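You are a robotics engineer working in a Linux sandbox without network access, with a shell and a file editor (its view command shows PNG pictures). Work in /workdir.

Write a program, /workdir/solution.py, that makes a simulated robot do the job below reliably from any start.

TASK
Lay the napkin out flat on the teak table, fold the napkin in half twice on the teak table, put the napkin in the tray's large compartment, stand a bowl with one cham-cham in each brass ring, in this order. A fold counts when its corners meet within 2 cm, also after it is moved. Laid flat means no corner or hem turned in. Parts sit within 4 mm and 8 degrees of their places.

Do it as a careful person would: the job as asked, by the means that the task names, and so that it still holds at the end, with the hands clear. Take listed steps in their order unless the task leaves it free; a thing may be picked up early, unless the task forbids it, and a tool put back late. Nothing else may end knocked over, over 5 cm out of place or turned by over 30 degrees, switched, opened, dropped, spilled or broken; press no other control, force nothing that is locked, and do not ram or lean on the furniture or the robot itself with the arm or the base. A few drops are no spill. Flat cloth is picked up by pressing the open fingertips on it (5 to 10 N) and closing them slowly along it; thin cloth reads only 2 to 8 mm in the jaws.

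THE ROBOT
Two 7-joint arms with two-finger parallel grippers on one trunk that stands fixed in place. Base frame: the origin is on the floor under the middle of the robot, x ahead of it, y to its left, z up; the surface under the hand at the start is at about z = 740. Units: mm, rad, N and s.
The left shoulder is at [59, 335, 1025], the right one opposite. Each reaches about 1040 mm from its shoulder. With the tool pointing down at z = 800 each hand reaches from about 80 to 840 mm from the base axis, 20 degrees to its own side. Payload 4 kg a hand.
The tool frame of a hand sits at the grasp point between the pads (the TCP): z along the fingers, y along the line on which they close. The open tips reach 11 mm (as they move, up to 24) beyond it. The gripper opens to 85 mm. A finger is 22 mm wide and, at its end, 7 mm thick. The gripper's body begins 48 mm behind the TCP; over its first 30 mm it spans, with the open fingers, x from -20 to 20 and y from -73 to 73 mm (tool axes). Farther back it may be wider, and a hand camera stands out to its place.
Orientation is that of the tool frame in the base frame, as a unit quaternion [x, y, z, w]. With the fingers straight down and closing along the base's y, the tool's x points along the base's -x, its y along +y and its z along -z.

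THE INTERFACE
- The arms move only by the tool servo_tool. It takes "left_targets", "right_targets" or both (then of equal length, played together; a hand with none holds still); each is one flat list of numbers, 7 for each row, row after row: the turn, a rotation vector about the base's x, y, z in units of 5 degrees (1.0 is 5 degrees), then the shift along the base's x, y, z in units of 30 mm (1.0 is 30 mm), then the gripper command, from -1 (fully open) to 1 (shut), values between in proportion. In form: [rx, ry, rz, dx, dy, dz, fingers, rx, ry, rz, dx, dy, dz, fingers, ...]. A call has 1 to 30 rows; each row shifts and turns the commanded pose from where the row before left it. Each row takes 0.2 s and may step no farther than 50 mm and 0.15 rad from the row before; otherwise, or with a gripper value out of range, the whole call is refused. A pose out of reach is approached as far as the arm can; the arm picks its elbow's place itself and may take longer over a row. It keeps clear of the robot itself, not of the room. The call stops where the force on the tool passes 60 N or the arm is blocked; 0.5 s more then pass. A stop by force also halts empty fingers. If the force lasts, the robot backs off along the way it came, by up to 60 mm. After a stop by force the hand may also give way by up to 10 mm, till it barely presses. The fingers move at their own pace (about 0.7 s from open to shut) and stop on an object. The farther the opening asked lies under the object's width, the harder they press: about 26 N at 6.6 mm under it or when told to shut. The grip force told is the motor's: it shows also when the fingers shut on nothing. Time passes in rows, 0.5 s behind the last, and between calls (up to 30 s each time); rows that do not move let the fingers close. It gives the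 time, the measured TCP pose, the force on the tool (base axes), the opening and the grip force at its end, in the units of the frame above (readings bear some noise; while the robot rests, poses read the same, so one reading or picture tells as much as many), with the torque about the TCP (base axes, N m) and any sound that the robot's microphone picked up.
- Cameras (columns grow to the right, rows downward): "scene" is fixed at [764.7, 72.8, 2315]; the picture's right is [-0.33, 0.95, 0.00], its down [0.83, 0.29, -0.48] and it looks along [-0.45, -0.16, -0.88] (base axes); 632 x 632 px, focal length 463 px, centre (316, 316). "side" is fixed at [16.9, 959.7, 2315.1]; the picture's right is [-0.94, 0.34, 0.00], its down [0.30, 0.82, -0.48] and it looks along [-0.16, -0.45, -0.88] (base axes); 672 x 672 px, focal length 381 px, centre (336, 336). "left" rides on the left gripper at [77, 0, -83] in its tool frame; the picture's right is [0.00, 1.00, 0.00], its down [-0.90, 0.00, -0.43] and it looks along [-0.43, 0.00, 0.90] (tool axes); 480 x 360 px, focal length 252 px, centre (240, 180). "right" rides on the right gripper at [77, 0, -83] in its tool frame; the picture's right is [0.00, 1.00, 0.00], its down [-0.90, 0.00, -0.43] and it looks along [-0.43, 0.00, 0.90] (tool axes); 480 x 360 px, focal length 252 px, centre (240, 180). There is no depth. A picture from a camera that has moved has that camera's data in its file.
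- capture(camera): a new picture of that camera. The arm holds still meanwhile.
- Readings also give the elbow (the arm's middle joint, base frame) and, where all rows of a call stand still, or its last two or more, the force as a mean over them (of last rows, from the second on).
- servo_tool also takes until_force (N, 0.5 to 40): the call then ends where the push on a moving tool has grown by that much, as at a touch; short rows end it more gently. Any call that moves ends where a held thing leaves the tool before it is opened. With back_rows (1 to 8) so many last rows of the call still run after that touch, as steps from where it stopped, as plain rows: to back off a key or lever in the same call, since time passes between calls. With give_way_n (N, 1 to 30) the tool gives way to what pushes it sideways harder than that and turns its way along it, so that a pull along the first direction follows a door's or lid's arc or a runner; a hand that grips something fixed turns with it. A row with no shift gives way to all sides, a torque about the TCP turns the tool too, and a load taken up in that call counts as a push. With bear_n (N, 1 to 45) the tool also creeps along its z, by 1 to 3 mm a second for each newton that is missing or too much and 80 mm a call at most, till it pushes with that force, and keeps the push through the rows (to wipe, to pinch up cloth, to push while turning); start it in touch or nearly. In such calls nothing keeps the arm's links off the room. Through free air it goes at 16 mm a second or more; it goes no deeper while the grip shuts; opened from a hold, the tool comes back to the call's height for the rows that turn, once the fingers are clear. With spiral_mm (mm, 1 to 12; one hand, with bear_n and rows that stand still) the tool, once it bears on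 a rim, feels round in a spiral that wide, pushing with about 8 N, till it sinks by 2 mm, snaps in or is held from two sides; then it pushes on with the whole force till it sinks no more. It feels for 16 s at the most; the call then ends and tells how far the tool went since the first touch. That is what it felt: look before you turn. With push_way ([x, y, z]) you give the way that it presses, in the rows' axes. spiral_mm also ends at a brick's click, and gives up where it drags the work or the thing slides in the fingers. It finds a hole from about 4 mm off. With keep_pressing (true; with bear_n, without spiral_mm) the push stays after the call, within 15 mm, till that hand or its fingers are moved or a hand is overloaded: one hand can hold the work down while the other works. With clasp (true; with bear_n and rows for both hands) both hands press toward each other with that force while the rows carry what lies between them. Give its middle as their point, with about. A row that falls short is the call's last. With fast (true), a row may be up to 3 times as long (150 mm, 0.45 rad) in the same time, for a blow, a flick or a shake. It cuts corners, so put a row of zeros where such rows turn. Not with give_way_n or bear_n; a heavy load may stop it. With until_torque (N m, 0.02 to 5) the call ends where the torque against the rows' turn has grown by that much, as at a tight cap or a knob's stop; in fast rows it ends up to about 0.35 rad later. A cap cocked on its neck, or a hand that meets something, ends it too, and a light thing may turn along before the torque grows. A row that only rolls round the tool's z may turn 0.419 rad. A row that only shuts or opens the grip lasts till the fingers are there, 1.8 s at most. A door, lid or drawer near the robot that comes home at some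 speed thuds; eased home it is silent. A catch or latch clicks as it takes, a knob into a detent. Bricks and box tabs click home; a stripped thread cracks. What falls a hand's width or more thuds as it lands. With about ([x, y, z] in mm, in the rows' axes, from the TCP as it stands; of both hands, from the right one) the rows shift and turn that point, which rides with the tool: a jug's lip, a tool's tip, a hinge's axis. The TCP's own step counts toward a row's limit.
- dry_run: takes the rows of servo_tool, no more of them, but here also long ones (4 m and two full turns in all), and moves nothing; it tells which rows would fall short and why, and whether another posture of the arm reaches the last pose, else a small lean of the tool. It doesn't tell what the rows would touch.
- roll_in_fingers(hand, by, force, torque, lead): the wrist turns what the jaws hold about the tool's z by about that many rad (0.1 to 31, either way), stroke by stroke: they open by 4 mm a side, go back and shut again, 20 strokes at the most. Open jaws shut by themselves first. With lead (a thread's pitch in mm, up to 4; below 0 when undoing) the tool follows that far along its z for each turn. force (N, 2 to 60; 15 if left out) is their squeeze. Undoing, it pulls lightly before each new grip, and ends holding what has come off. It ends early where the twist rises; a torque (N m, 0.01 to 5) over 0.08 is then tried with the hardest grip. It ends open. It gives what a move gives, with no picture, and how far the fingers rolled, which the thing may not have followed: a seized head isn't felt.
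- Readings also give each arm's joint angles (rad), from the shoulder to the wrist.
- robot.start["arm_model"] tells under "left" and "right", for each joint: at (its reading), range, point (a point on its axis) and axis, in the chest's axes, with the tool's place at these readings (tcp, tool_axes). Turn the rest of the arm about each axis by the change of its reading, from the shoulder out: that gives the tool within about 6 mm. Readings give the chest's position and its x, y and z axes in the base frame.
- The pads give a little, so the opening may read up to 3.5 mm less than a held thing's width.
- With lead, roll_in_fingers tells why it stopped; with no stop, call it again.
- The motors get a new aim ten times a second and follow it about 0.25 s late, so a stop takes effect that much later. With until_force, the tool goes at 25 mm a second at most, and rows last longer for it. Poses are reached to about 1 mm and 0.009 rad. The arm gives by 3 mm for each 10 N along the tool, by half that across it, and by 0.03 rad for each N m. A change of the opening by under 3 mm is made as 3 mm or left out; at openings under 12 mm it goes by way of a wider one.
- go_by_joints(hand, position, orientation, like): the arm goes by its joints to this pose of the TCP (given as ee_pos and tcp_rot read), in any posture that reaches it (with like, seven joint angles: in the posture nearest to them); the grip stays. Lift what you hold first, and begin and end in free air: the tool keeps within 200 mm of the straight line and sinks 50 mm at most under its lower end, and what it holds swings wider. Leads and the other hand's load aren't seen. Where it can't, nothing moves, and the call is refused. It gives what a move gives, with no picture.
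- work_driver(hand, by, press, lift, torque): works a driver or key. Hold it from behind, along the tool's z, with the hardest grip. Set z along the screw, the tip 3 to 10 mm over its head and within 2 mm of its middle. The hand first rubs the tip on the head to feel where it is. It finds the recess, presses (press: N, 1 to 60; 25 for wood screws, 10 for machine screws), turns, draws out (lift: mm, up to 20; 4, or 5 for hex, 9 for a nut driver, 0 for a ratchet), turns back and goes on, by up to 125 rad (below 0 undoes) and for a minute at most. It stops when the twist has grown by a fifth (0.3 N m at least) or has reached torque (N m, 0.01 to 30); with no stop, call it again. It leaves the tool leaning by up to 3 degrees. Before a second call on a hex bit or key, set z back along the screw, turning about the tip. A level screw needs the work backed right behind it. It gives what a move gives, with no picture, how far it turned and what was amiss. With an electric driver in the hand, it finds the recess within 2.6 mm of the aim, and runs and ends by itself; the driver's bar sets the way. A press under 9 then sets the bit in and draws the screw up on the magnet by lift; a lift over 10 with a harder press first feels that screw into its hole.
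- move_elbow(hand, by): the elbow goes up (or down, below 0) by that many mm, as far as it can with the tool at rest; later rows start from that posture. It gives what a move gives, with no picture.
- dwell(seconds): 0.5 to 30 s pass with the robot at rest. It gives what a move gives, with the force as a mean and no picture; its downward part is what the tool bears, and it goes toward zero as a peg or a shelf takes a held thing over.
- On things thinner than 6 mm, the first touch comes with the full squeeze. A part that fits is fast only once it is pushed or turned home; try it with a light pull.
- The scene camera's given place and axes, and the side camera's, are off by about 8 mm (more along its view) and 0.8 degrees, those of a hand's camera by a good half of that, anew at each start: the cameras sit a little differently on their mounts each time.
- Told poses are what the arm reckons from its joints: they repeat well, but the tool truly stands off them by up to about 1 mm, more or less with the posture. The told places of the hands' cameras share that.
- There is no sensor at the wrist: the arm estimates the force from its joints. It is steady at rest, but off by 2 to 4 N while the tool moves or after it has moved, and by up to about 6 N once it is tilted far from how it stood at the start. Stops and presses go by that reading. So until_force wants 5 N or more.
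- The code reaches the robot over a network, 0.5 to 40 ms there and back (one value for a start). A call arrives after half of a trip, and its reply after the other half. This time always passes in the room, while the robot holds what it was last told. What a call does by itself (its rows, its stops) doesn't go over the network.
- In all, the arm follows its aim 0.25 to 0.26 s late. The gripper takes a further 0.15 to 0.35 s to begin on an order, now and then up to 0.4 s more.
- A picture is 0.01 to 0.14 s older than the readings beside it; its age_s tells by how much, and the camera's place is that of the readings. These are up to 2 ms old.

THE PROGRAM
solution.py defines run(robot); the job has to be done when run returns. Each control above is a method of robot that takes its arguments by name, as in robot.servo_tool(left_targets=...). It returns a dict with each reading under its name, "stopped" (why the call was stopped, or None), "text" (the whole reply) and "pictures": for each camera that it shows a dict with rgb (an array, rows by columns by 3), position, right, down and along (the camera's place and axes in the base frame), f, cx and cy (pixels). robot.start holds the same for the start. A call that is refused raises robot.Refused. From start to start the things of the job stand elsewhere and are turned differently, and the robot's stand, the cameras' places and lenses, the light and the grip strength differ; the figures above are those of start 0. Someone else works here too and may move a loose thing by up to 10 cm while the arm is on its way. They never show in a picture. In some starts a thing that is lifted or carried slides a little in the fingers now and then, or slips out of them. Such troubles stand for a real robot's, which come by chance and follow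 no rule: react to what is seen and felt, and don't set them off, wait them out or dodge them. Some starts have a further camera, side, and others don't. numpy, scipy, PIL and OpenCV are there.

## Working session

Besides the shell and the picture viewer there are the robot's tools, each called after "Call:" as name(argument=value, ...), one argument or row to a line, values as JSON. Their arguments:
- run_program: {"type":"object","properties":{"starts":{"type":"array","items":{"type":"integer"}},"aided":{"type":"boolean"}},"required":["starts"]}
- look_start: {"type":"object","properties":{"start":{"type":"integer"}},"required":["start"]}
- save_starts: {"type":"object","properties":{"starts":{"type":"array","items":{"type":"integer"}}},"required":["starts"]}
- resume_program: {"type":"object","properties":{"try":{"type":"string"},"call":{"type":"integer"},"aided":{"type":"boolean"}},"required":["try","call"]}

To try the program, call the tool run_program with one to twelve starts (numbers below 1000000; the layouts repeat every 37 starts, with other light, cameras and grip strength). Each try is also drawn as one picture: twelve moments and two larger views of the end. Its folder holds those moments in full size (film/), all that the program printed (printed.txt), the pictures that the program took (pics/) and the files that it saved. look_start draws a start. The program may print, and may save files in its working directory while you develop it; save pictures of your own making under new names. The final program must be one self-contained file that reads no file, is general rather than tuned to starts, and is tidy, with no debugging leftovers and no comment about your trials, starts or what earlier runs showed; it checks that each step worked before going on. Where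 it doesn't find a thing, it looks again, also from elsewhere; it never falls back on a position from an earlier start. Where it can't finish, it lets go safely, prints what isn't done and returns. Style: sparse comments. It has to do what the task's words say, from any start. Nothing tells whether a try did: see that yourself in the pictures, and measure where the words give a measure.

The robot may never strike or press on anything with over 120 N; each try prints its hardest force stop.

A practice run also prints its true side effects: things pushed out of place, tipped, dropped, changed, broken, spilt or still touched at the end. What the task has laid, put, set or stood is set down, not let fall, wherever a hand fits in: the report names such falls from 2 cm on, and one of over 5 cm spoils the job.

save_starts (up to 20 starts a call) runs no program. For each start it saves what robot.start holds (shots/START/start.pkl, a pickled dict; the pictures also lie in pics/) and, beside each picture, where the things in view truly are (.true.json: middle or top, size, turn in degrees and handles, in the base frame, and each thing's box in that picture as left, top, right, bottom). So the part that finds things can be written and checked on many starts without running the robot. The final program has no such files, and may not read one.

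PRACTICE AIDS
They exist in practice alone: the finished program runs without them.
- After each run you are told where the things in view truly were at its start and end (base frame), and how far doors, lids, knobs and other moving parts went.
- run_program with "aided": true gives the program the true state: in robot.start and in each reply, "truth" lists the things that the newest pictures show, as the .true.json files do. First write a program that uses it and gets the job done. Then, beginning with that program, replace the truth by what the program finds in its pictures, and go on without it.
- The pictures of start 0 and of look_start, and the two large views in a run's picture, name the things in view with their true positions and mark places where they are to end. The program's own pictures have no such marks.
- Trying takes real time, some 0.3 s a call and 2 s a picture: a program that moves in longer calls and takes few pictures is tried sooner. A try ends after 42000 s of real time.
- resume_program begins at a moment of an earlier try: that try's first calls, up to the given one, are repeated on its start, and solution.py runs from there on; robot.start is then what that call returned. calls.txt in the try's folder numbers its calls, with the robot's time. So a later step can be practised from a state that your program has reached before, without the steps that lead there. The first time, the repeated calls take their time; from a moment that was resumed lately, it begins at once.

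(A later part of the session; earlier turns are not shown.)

View /workdir/dev/t.png

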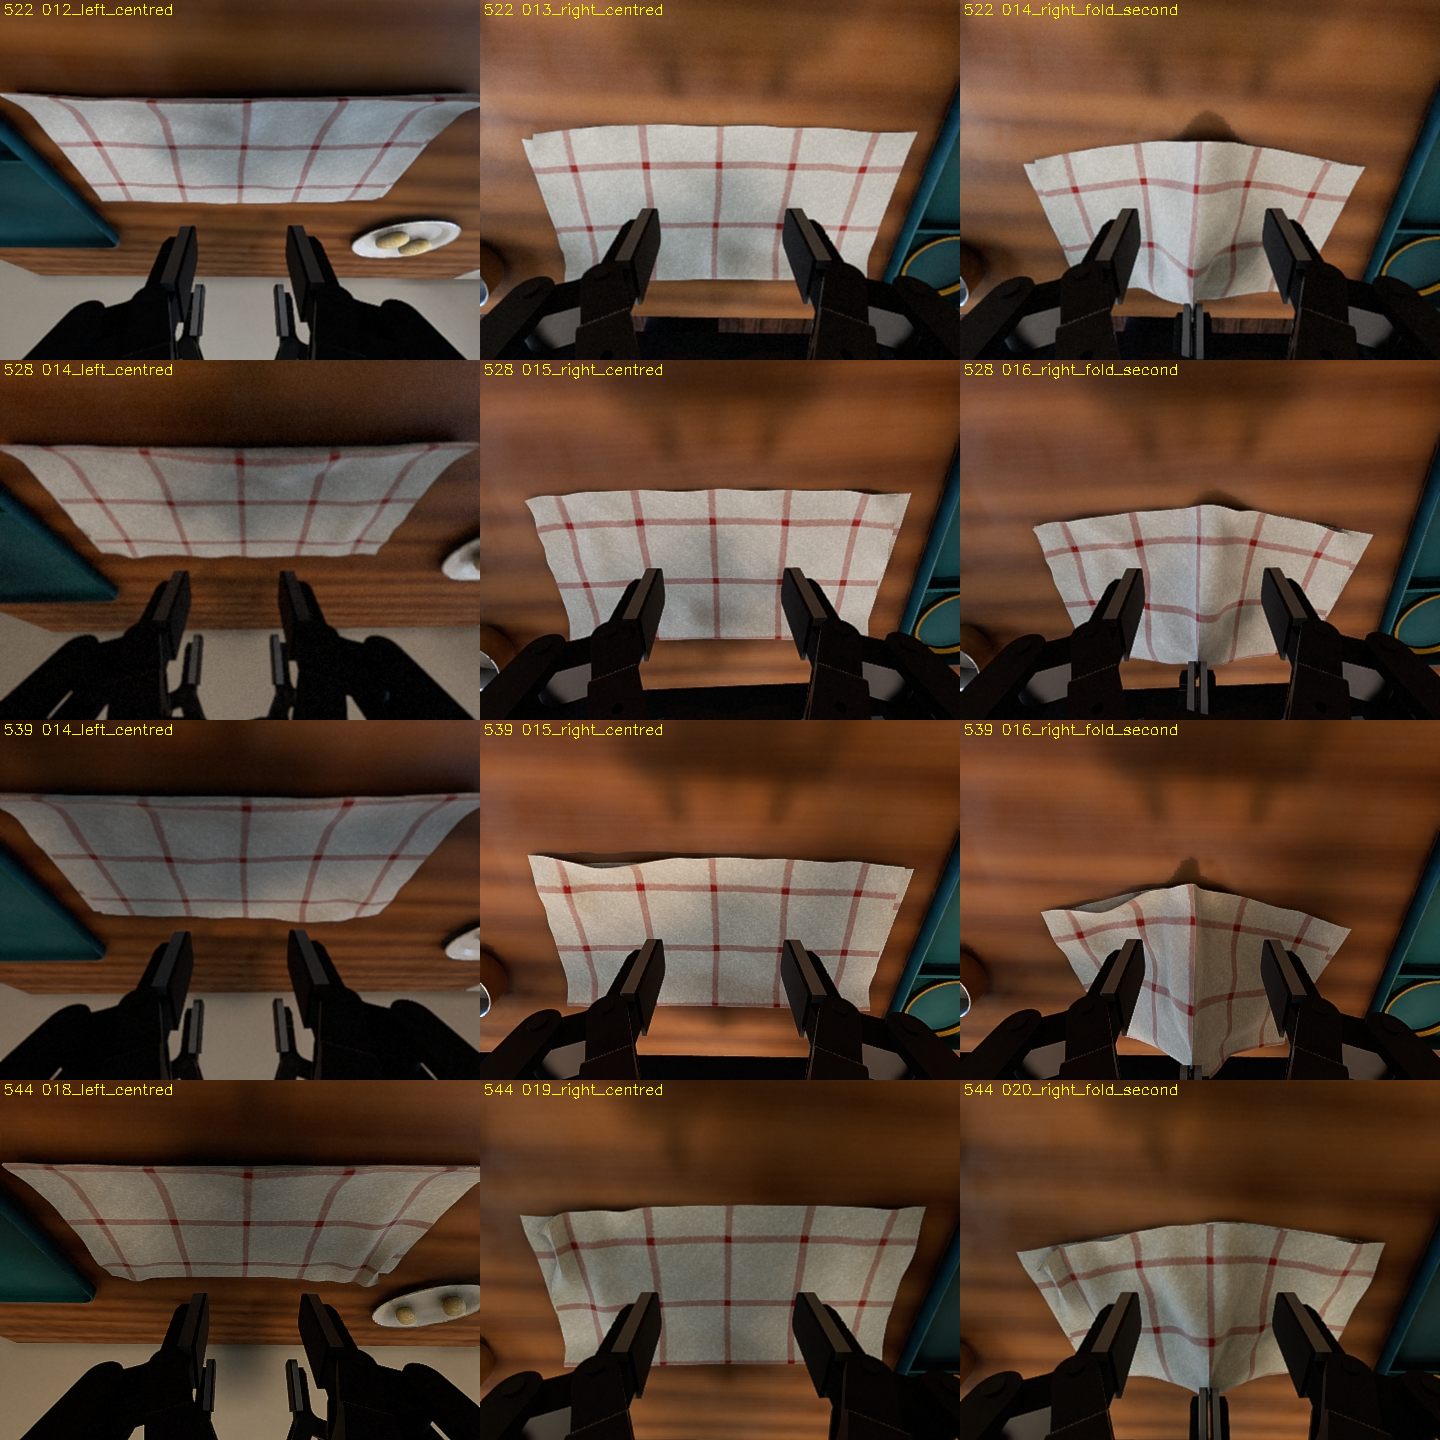

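```bash
cd /workdir && ls && ls dev && wc -l dev/p*.py dev/tail.py
```

```text
__pycache__
dev
pics
runs
shots
solution.py
start0
ba.pkl
ba.py
base0.py
base1.py
base2.py
caps.py
cl.py
e1.py
e10.py
e11.py
e2.py
e3.py
e4.py
e5.py
e6.py
e7.py
e8.py
e9.py
emb.py
fc.py
keys0.py
m0.png
m20.png
mk.sh
mont.py
n.png
off
off.py
p1.py
p1n.py
p2.py
p3.py
p4.py
p4_020.py
p4_028.py
p4_033.py
p4_047.py
res.sh
rv.py
s1.py
states.py
sum.py
t.png
t1.png
t1.py
t10.py
t11.py
t12.py
t13.py
t14.py
t15.py
t16.py
t17.py
t18.py
t2.py
t3.py
t4.py
t5.py
t6.py
t7.py
t8.py
t9.py
tail.py
tile.py
vt.py
x1.py
x10.py
x11.py
x12.py
x2.py
x3.py
x4.py
x5.py
x6.py
x7.py
x8.py
x9.py
zc.py
   385 dev/p1.py
   359 dev/p1n.py
   186 dev/p2.py
   359 dev/p3.py
   426 dev/p4.py
   293 dev/p4_020.py
   310 dev/p4_028.py
   382 dev/p4_033.py
   403 dev/p4_047.py
    71 dev/tail.py
  3174 total
```

```bash
cd /workdir && cat dev/p1.py
```

```text
"""Lay out and fold the napkin, put it in the tray, and serve two bowls of cham-cham."""
import contextlib
import itertools

import cv2
import numpy as np
from scipy import ndimage
from scipy.optimize import minimize
from scipy.spatial.transform import Rotation

TABLE, TABLE_SIZE = 740.0, np.array([580.0, 955.0])
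NAPKIN, FIRST_STRIPE = 310.0, 31.0
TRAY_FLOOR, TRAY_RIM, TRAY_SIZE = TABLE + 4, TABLE + 18, (310.0, 210.0)
RING_TOP, RING_INNER, RING_OUTER = TABLE + 8, 36.0, 41.0
BOWL_RADIUS, BOWL_HEIGHT = 37.5, 28.0
PLATE_RADIUS, PLATE_RIM, PLATE_FLOOR = 70.0, TABLE + 16, TABLE + 5
SWEET_LENGTH, SWEET_WIDTH, SWEET_HEIGHT = 46.0, 24.0, 20.0

HANDS = ('left', 'right')
SIDE = {'left': 1, 'right': -1}
OTHER = {'left': 'right', 'right': 'left'}
SHOULDER = {hand: np.array([59.0, 335.0 * side, 1025.0]) for hand, side in SIDE.items()}
CAMERA_AT = np.array([77.0, 0.0, -83.0])
CAMERA_AXES = np.array([[0, 1, 0], [-0.9027, 0, -0.4302], [-0.4302, 0, 0.9027]])
UPPER_ARM, FOREARM, WRIST = 420.8, 314.4, 309.5
DOWN = Rotation.from_quat([0, 1, 0, 0])
OPEN = 85.0
CLEAR, CARRY = TABLE + 100, 38.0
CLOTH, LANE = TABLE + 1.4, 355.0
FINGER, PINCH, PRESS = 22.0, 46.0, 7.5
HANGING, HALF_HANGING = 256.0, 136.0
RIDGE, TRIES = 60, 4


class Trouble(Exception):
    """A step did not work out."""


def norm(v):
    return float(np.linalg.norm(v))


def unit(v):
    return np.asarray(v, float) / (norm(v) + 1e-9)


def heading(v):
    return float(np.degrees(np.arctan2(v[1], v[0])))


def way(degrees):
    return np.array([np.cos(np.radians(degrees)), np.sin(np.radians(degrees))])


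def wrapped(degrees):
    return (degrees + 180) % 360 - 180


def left_of(v):
    return np.array([-v[1], v[0]])


# ---------------------------------------------------------------- pictures

def mount_offset(picture):
    """Shift (mm) and roll (rad) of a hand camera on its mount, from the edges of the open pads."""
    edges = [((11, 44, 6), (11, 44, -23.5), (0, 1, 0), 2), ((11, 49.2, -2), (11, 49.2, -23.5), (0, -1, 0), 2),
             ((11, 45, -25.5), (11, 48.2, -25.5), (0, 0, 1), 2), ((11, 43, 8.7), (11, 44, 8.7), (0, 0, 1), 0),
             ((-11, 42.5, 4), (-11, 42.5, -20), (-1, 0, 0), 0), ((7, 42.5, 11.8), (-6, 42.5, 11.8), (0, 0, 1), 0)]
    pairs, channels = [], []
    for (start, end, brighter, channel), side in itertools.product(edges, (1, -1)):
        line = np.linspace(start, end, 8)
        pairs.append(np.stack([line + 0.5 * np.array(brighter), line - 0.5 * np.array(brighter)]) * (1, side, 1))
        channels += [channel] * 8
    points = (np.concatenate(pairs, 1) - CAMERA_AT) @ CAMERA_AXES.T
    root = np.sqrt(picture['rgb'].astype(np.float32))

    def contrast(image, guesses, enough):
        seen = points - guesses[:, None, None, :3]
        u, v = np.moveaxis(seen[..., :2] / seen[..., 2:] * picture['f'], -1, 0)
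        roll = guesses[:, 3, None, None] / 200
        where = [picture['cy'] - 0.5 + v + roll * u, picture['cx'] - 0.5 + u - roll * v, np.broadcast_to(channels, u.shape)]
        level = ndimage.map_coordinates(image, where, order=1)
        return np.tanh((level[:, 0] - level[:, 1]) / enough).mean(1)

    grid = np.mgrid[-11:12, -11:12, -18:19:2, 0:1].reshape(4, -1).T.astype(float)
    likely = -0.004 * ((grid[:, :3] / (3, 3, 6)) ** 2).sum(1)
    best = grid[np.argmax(contrast(cv2.GaussianBlur(root, (0, 0), 1.5), grid, 0.5) + likely)]
    fine = cv2.GaussianBlur(root, (0, 0), 0.8)
    best = minimize(lambda guess: -contrast(fine, guess[None], 20)[0], best, method='Nelder-Mead',
                    options={'initial_simplex': np.vstack([best, best + np.eye(4)]), 'xatol': 0.03, 'fatol': 5e-5}).x
    return best[:3] - (0, 0, 1), best[3] / 200


class Shot:
    """A picture from a hand camera, with the mount's offset taken out."""

    def __init__(self, picture, offset, past_fingers=False):
        axes = np.array([picture['right'], picture['down'], picture['along']], float)
        self.rgb = picture['rgb'].astype(np.float32)
        self.centre = np.array(picture['position']) + offset[0] @ axes
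        self.axes = Rotation.from_rotvec([0, 0, offset[1]]).as_matrix() @ axes
        self.f, self.cx, self.cy = picture['f'], picture['cx'], picture['cy']
        self.past_fingers = past_fingers

    def sample(self, points):
        """The colours at these points, and which of them are in view and clear of the open fingers."""
        seen = (points - self.centre) @ self.axes.T
        u, v = np.moveaxis(seen[..., :2] / np.maximum(seen[..., 2:], 1) * self.f, -1, 0)
        inside = (abs(u) < self.cx - 2) & (abs(v) < self.cy - 2)
        clear = (v < 25 + 0.5 * np.maximum(abs(u) - 135, 0)) | ((abs(u) < 64) & (v < 130)) | self.past_fingers
        colours = cv2.remap(self.rgb, (u + self.cx - 0.5).astype(np.float32), (v + self.cy - 0.5).astype(np.float32),
                            cv2.INTER_CUBIC)
        return np.maximum(colours, 0), inside & clear


class Plan:
    """The level z seen from straight above, put together from shots. Rows run along x, columns along y."""

    def __init__(self, shots, z, centre, half, scale):
        size = np.broadcast_to(2 * np.asarray(half) / scale, 2).astype(int)
        self.shots, self.scale, self.origin = shots, scale, np.asarray(centre[:2], float) - half
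        self.xy = self.origin + scale * np.moveaxis(np.mgrid[:size[0], :size[1]], 0, -1)
        points = np.dstack([self.xy, np.full(size, z)])
        self.rgb, best = np.zeros((*size, 3), np.float32), np.zeros(size)
        for shot in shots:
            colours, clear = shot.sample(points)
            shared = clear & (best > 0)
            pale = shared & np.all([rgb.min(-1) > 0.5 * rgb.max(-1) + 10 for rgb in (colours, self.rgb)], 0)
            shared = pale if pale.sum() * scale ** 2 > 6000 else shared
            if shared.sum() > 500:
                colours *= np.median((self.rgb[shared] + 4) / (colours[shared] + 4), 0)
            steepness = clear * (shot.centre[2] - z) / np.linalg.norm(points - shot.centre, axis=-1)
            self.rgb[steepness > best] = colours[steepness > best]
            best = np.maximum(best, steepness)
        self.seen = best > 0
        level = np.log(self.blur(self.rgb, 1.0) + 4)
        self.red, self.yellow, self.light = level[..., 0] - level[..., 1], level[..., 1] - level[..., 2], level[..., 1]
        self.woody = np.minimum(self.red, self.yellow)
        self.teal = self.seen & (self.red < -0.3)
        self.brass = self.seen * np.clip((self.yellow - np.maximum(self.red, 0) - 0.1) / 0.3, 0, 1)

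    def blur(self, image, mm):
        return cv2.GaussianBlur(image.astype(np.float32), (0, 0), mm / self.scale)

    def disc(self, mm):
        width = 2 * max(1, round(mm / self.scale)) + 1
        return cv2.getStructuringElement(cv2.MORPH_ELLIPSE, (width, width))

    def shape(self, mask, operation, mm):
        return cv2.morphologyEx(mask.astype(np.uint8), operation, self.disc(mm)) > 0

    def within(self, centre, radius):
        return np.linalg.norm(self.xy - centre, axis=-1) < radius

    def at(self, image, points):
        index = (np.asarray(points) - self.origin) / self.scale
        return ndimage.map_coordinates(image.astype(np.float32), np.moveaxis(index, -1, 0), order=1)

    def peaks(self, score, least, apart):
        found, score = [], score.copy()
        while score.max() > least:
            index = np.unravel_index(np.argmax(score), score.shape)
            found.append(self.xy[index])
            score[self.within(self.xy[index], apart)] = least
        return found

    def ovals(self, length, width, headings=(0,), fill=None):
        """For each heading and centre, how well an oval with these half axes runs along edges and encloses the fill."""
        root = self.blur(np.sqrt(self.rgb), max(0.8, 0.7 * self.scale))
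        gx, gy = (np.gradient(root, axis=axis) for axis in (0, 1))
        gain = self.shape(self.seen, cv2.MORPH_ERODE, 3 * self.scale) / ((gx ** 2 + gy ** 2).sum(-1) + 0.25)
        edges = ((gx + 1j * gy) ** 2).sum(-1) * gain
        reach = int(length / self.scale) + 6
        grid = self.scale * np.moveaxis(np.mgrid[-reach:reach + 1, -reach:reach + 1], 0, -1)
        scores = []
        for along in map(way, headings):
            level = np.linalg.norm(grid @ np.array([along / length, left_of(along) / width]).T, axis=-1)
            normal = np.gradient(level, axis=0) + 1j * np.gradient(level, axis=1) + 1e-9
            outside = (level - 1) / abs(normal)
            band = np.exp(-0.5 * outside ** 2)
            turn = band * (normal / abs(normal)) ** 2 / band.sum()
            scores.append(correlate(edges.real, turn.real) + correlate(edges.imag, turn.imag))
            if fill is not None:
                inner, outer = outside < 0, (outside > 0) & (outside < 5)
                scores[-1] += correlate(fill, inner / inner.sum() - outer / outer.sum())
        return np.array(scores)

    def stripe(self, point, across):
        """The middle of the napkin's stripe that runs past a point, or the point itself where none shows."""
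        offsets = np.arange(-28, 28, 0.25)
        band = point + offsets[:, None, None] * across + np.outer(np.arange(-9, 10), left_of(across))
        profile = np.median(self.at(self.red - self.yellow, band), 1)
        profile = (ndimage.gaussian_filter1d(profile, 10) - ndimage.gaussian_filter1d(profile, 32)) * (abs(offsets) < 20)
        return point + offsets[np.argmax(profile)] * across * (profile.max() > 0.015)

    def share(self, mask, radius):
        """For each centre, the share of a disc that the mask covers."""
        return correlate(mask & self.seen, self.disc(radius) / self.disc(radius).sum())


def correlate(image, kernel):
    return cv2.filter2D(image.astype(np.float32), -1, kernel, borderType=cv2.BORDER_CONSTANT)


def largest(mask, weight=None):
    labels, count = ndimage.label(mask)
    if not count:
        return mask
    return labels == 1 + np.argmax(ndimage.sum(mask if weight is None else weight, labels, range(1, count + 1)))


def find_table(plan):
    """Lower and upper corner of the teak top: the box of its size that holds the most light wood."""
    wood = plan.seen & (plan.woody > 0.2)
    if wood.sum() * plan.scale ** 2 < 40000:
        return None
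    wood &= plan.light > np.percentile(plan.light[wood], 70) - 0.65
    wood &= plan.woody > 0.5 * np.median(plan.woody[wood])
    score = ndimage.uniform_filter(wood - 0.3 * plan.seen, np.round(TABLE_SIZE / plan.scale).astype(int), mode='constant')
    return plan.xy[score > score.max() - 0.001].mean(0) + np.outer((-0.5, 0.5), TABLE_SIZE)


def find_tray(plan, allowed):
    """Lower and upper corner of the tray's rim. Its floor may be white with glare, so the walls have to do."""
    walls = plan.shape(plan.seen & allowed & (plan.red < -0.25), cv2.MORPH_OPEN, 1.5)
    tray = walls & largest(plan.shape(walls, cv2.MORPH_DILATE, 9))
    if not tray.any() or abs(np.ptp(plan.xy[tray], axis=0) - TRAY_SIZE).max() > 18:
        return None
    return np.array([plan.xy[tray].min(0), plan.xy[tray].max(0)])


def find_rings(plan):
    reach = int((RING_OUTER + 6) / plan.scale)
    radius = plan.scale * np.hypot(*np.mgrid[-reach:reach + 1, -reach:reach + 1])
    ring = (radius > RING_INNER) & (radius < RING_OUTER)
    around = (abs(radius - RING_INNER + 3) < 2) | (abs(radius - RING_OUTER - 3) < 2)
    score = correlate(plan.blur(plan.brass, 0.8), ring / ring.sum() - around / around.sum())
    return plan.peaks(score, 0.25, 2 * RING_OUTER)


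def find_dishes(plan, radius, allowed=True):
    """Centres of round grey or white dishes, the clearest first. An empty ring in glare is none."""
    grey = plan.share((plan.red < 0.3) & ~plan.teal & (plan.light > 3), radius - 4)
    around = plan.share(plan.brass > 0.5, 45) - 0.44 * plan.share(plan.brass > 0.5, 30)
    wood = plan.share(plan.red > 0.3, radius + 25)
    return [centre for centre in plan.peaks(plan.ovals(radius, radius)[0] * (grey > 0.4) * allowed, 0.4, 1.7 * radius)
            if plan.at(grey, [centre]) > 0.6 and plan.at((around < 0.1) | (wood > 0.3), [centre])]


def find_sweets(plan, allowed=True):
    """Centre and heading of each cham-cham, the clearest first."""
    headings = np.arange(0, 180, 6)
    cream = np.clip((plan.yellow - plan.red) / 0.2, 0, 1.2) * (plan.red < 0.36) * ~plan.teal
    scores = plan.ovals(SWEET_LENGTH / 2, SWEET_WIDTH / 2, headings, cream)
    best = scores.max(0) * (plan.share(cream > 0.4, 8) > 0.7) * allowed
    return [(centre, headings[np.argmax([plan.at(score, [centre])[0] for score in scores])])
            for centre in plan.peaks(best, 0.85, SWEET_WIDTH - 2)]


class Corner:
    """A tip of the napkin's outline: its place, the ways its two edges leave it, and how like a true corner it is."""

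    def __init__(self, index, place, ahead, back):
        self.index, self.place, self.ahead, self.back = index, place, ahead, back
        self.inward = unit(left_of(ahead) - left_of(back))
        self.angle = float(np.degrees(np.arccos(np.clip(ahead @ back, -1, 1))))
        self.square = self.pattern = 0.0

    @property
    def clean(self):
        return self.square > 0.7 and self.pattern > 0.64

    @property
    def likeness(self):
        return self.square + max(self.pattern, 0)


class Cloth:
    """The napkin as it lies in a plan."""

    def __init__(self, plan, allowed):
        self.plan = plan
        pale = plan.seen & allowed & (plan.red > -0.2) & (plan.light > 2.6)
        pink = plan.red - plan.yellow
        stripes = pale & (pink > 0.03) & (plan.woody < 0.35)
        weight = pale & (plan.red > -0.05) & (pink > -0.3)
        pink = np.maximum(pink - plan.blur(pink * weight, 9) / (plan.blur(weight, 9) + 1e-3), 0) * weight
        stripes &= plan.blur(pink, 1.3) > 0.09
        core = largest(plan.shape(pale & (plan.woody < 0.3), cv2.MORPH_OPEN, 4), stripes)
        if (core & stripes).sum() * plan.scale ** 2 < 300:
            raise Trouble('the napkin is not in view')
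        around = plan.shape(stripes & core, cv2.MORPH_DILATE, 5)
        white = np.median(plan.woody[around])
        self.mask = self.grow(around & (plan.woody < white + 0.07) & (plan.red > white - 0.1), ~pale, white)
        self.pink = plan.blur(np.minimum(pink, 0.14) * self.mask, 1.5)
        self.area = self.mask.sum() * plan.scale ** 2
        self.centre = plan.xy[self.mask].mean(0)
        self.whole = not (plan.shape(self.mask, cv2.MORPH_DILATE, 4) & ~np.pad(plan.seen[1:-1, 1:-1], 1)).any()
        self.outline = self.trace()
        self.corners = self.find_corners()

    def grow(self, seeds, barred, white):
        """Floods from the stripes and from plain wood and tray, so that glare beside the cloth is left out."""
        plan = self.plan
        plain = (plan.woody > white + 0.23) | (plan.red < white - 0.2)
        markers = np.where(barred | plan.shape(plain, cv2.MORPH_ERODE, 2), 1, 2 * seeds)
        relief = np.dstack([250 * plan.woody + 60, 70 * np.log(plan.blur(plan.rgb[..., 2], 1) + 4) - 150, 0 * plan.woody])
        flooded = cv2.watershed(np.clip(relief, 0, 255).astype(np.uint8), markers.astype(np.int32))
        mask = plan.blur(np.select([flooded == 2, flooded < 0], [1, 0.5]), 1.2) > 0.5
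        return ndimage.binary_fill_holes(largest(plan.shape(mask, cv2.MORPH_OPEN, 2), seeds))

    def trace(self):
        """The outline, counterclockwise, a point for each millimetre."""
        contour = max(cv2.findContours(self.mask.astype(np.uint8), cv2.RETR_EXTERNAL, cv2.CHAIN_APPROX_NONE)[0], key=len)
        points = self.plan.origin + self.plan.scale * contour[:, 0, ::-1]
        if cv2.contourArea(points.astype(np.float32), oriented=True) < 0:
            points = points[::-1]
        points = ndimage.gaussian_filter1d(points, 1.0, axis=0, mode='wrap')
        run = np.r_[0, np.cumsum(np.linalg.norm(np.diff(points, axis=0), axis=1))]
        return np.column_stack([np.interp(np.arange(0, run[-1]), run, column) for column in points.T])

    def find_corners(self):
        outline = self.outline
        ahead, back = np.roll(outline, -14, 0) - outline, np.roll(outline, 14, 0) - outline
        inner = np.degrees(np.arctan2(back[:, 1], back[:, 0]) - np.arctan2(ahead[:, 1], ahead[:, 0])) % 360
        tips = list(np.flatnonzero((inner < 140) & (inner == ndimage.minimum_filter1d(inner, 25, mode='wrap'))))
        for farthest in np.argmax(outline @ way(np.arange(45, 360, 90)), 0):
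            if all(norm(outline[farthest] - outline[tip]) > 40 for tip in tips):
                tips.append(farthest)
        corners = []
        for index in tips:
            arms = [np.take(outline, index + sign * np.arange(5, 26), 0, mode='wrap') for sign in (1, -1)]
            ways = [unit(arm[10:].mean(0) - arm[:11].mean(0)) for arm in arms]
            normals = np.array([left_of(w) for w in ways])
            place = np.linalg.lstsq(normals, [n @ arm.mean(0) for n, arm in zip(normals, arms)], rcond=None)[0]
            corner = Corner(index, place if norm(place - outline[index]) < 7 else outline[index], *ways)
            self.judge(corner)
            corners.append(corner)
        return corners

    def judge(self, corner):
        """Compares the outline with a right angle, and the stripes with those of a true corner."""
        sides = np.array([way(heading(corner.inward) + turn) for turn in (-45, 45)])
        grid = np.moveaxis(np.mgrid[-13:28:2, -13:28:2], 0, -1)
        cloth, quadrant = self.plan.at(self.mask, corner.place + grid @ sides), (grid > 0).all(-1)
        weight = np.exp(-np.linalg.norm(grid, axis=-1) / 15)
        corner.square = 1 - (weight * abs(cloth - quadrant)).sum() / (weight * quadrant).sum()
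        sides = np.array([way(heading(corner.inward) + turn * np.clip(corner.angle, 76, 104)) for turn in (-0.5, 0.5)])
        grid = np.moveaxis(np.mgrid[4:52:2, 4:52:2], 0, -1)
        seen = (self.plan.at(self.pink, corner.place + grid @ sides) + 1e-6 * grid[..., 0]).ravel()
        corner.pattern = max(np.corrcoef(seen, np.exp(-0.5 * ((grid - stripes) / 4) ** 2).sum(-1).ravel())[0, 1]
                             for stripes in itertools.product(FIRST_STRIPE + np.array([-4, -1, 2, 5]), repeat=2))

    def quadrangle(self):
        """The corners near right, far right, far left and near left, by lines fitted to the sides."""
        box = cv2.boxPoints(cv2.minAreaRect(self.outline.astype(np.float32)))
        if cv2.contourArea(box, oriented=True) < 0:
            box = box[::-1]
        box = np.roll(box, -np.argmax((np.roll(box, -1, 0) - box)[:, 0] / np.linalg.norm(np.roll(box, -1, 0) - box, axis=1)), 0)
        sides = np.roll(box, -1, 0) - box
        gaps = np.array([(self.outline - start) @ left_of(unit(side)) for start, side in zip(box, sides)])
        lines = []
        for k in range(4):
            points = self.outline[np.argmin(gaps, 0) == k]
            line = cv2.fitLine(points.astype(np.float32), cv2.DIST_HUBER, 0, 0.01, 0.01).ravel()
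            lines.append((left_of(line[:2]), left_of(line[:2]) @ line[2:]))
        return np.array([np.linalg.lstsq([lines[k - 1][0], lines[k][0]], [lines[k - 1][1], lines[k][1]], rcond=None)[0]
                         for k in range(4)])

    def measures(self, short, long, spare):
        """Whether the napkin fills a rectangle of this size and stands out by no more than so much."""
        sides = np.sort(cv2.minAreaRect(self.outline.astype(np.float32))[1]) - (short, long)
        return self.whole and sides.min() > -10 and sides.max() < spare and self.area > 0.92 * short * long

    def skew(self):
        corners = self.quadrangle()
        return heading(corners[1:3].sum(0) - corners[::3].sum(0))

    def lies_flat(self):
        tips = [min(self.corners, key=lambda tip: norm(tip.place - corner)) for corner in self.quadrangle()]
        sides = np.array([norm(tips[k].place - tips[k - 1].place) for k in range(4)])
        diagonals = [norm(tips[k].place - tips[k + 2].place) for k in range(2)]
        return (self.whole and self.area > 0.98 * NAPKIN ** 2 and abs(sides - NAPKIN - 1).max() < 15
                and np.ptp(diagonals) < 26 and all(tip.square > 0.68 and tip.pattern > 0.55 for tip in tips))
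```

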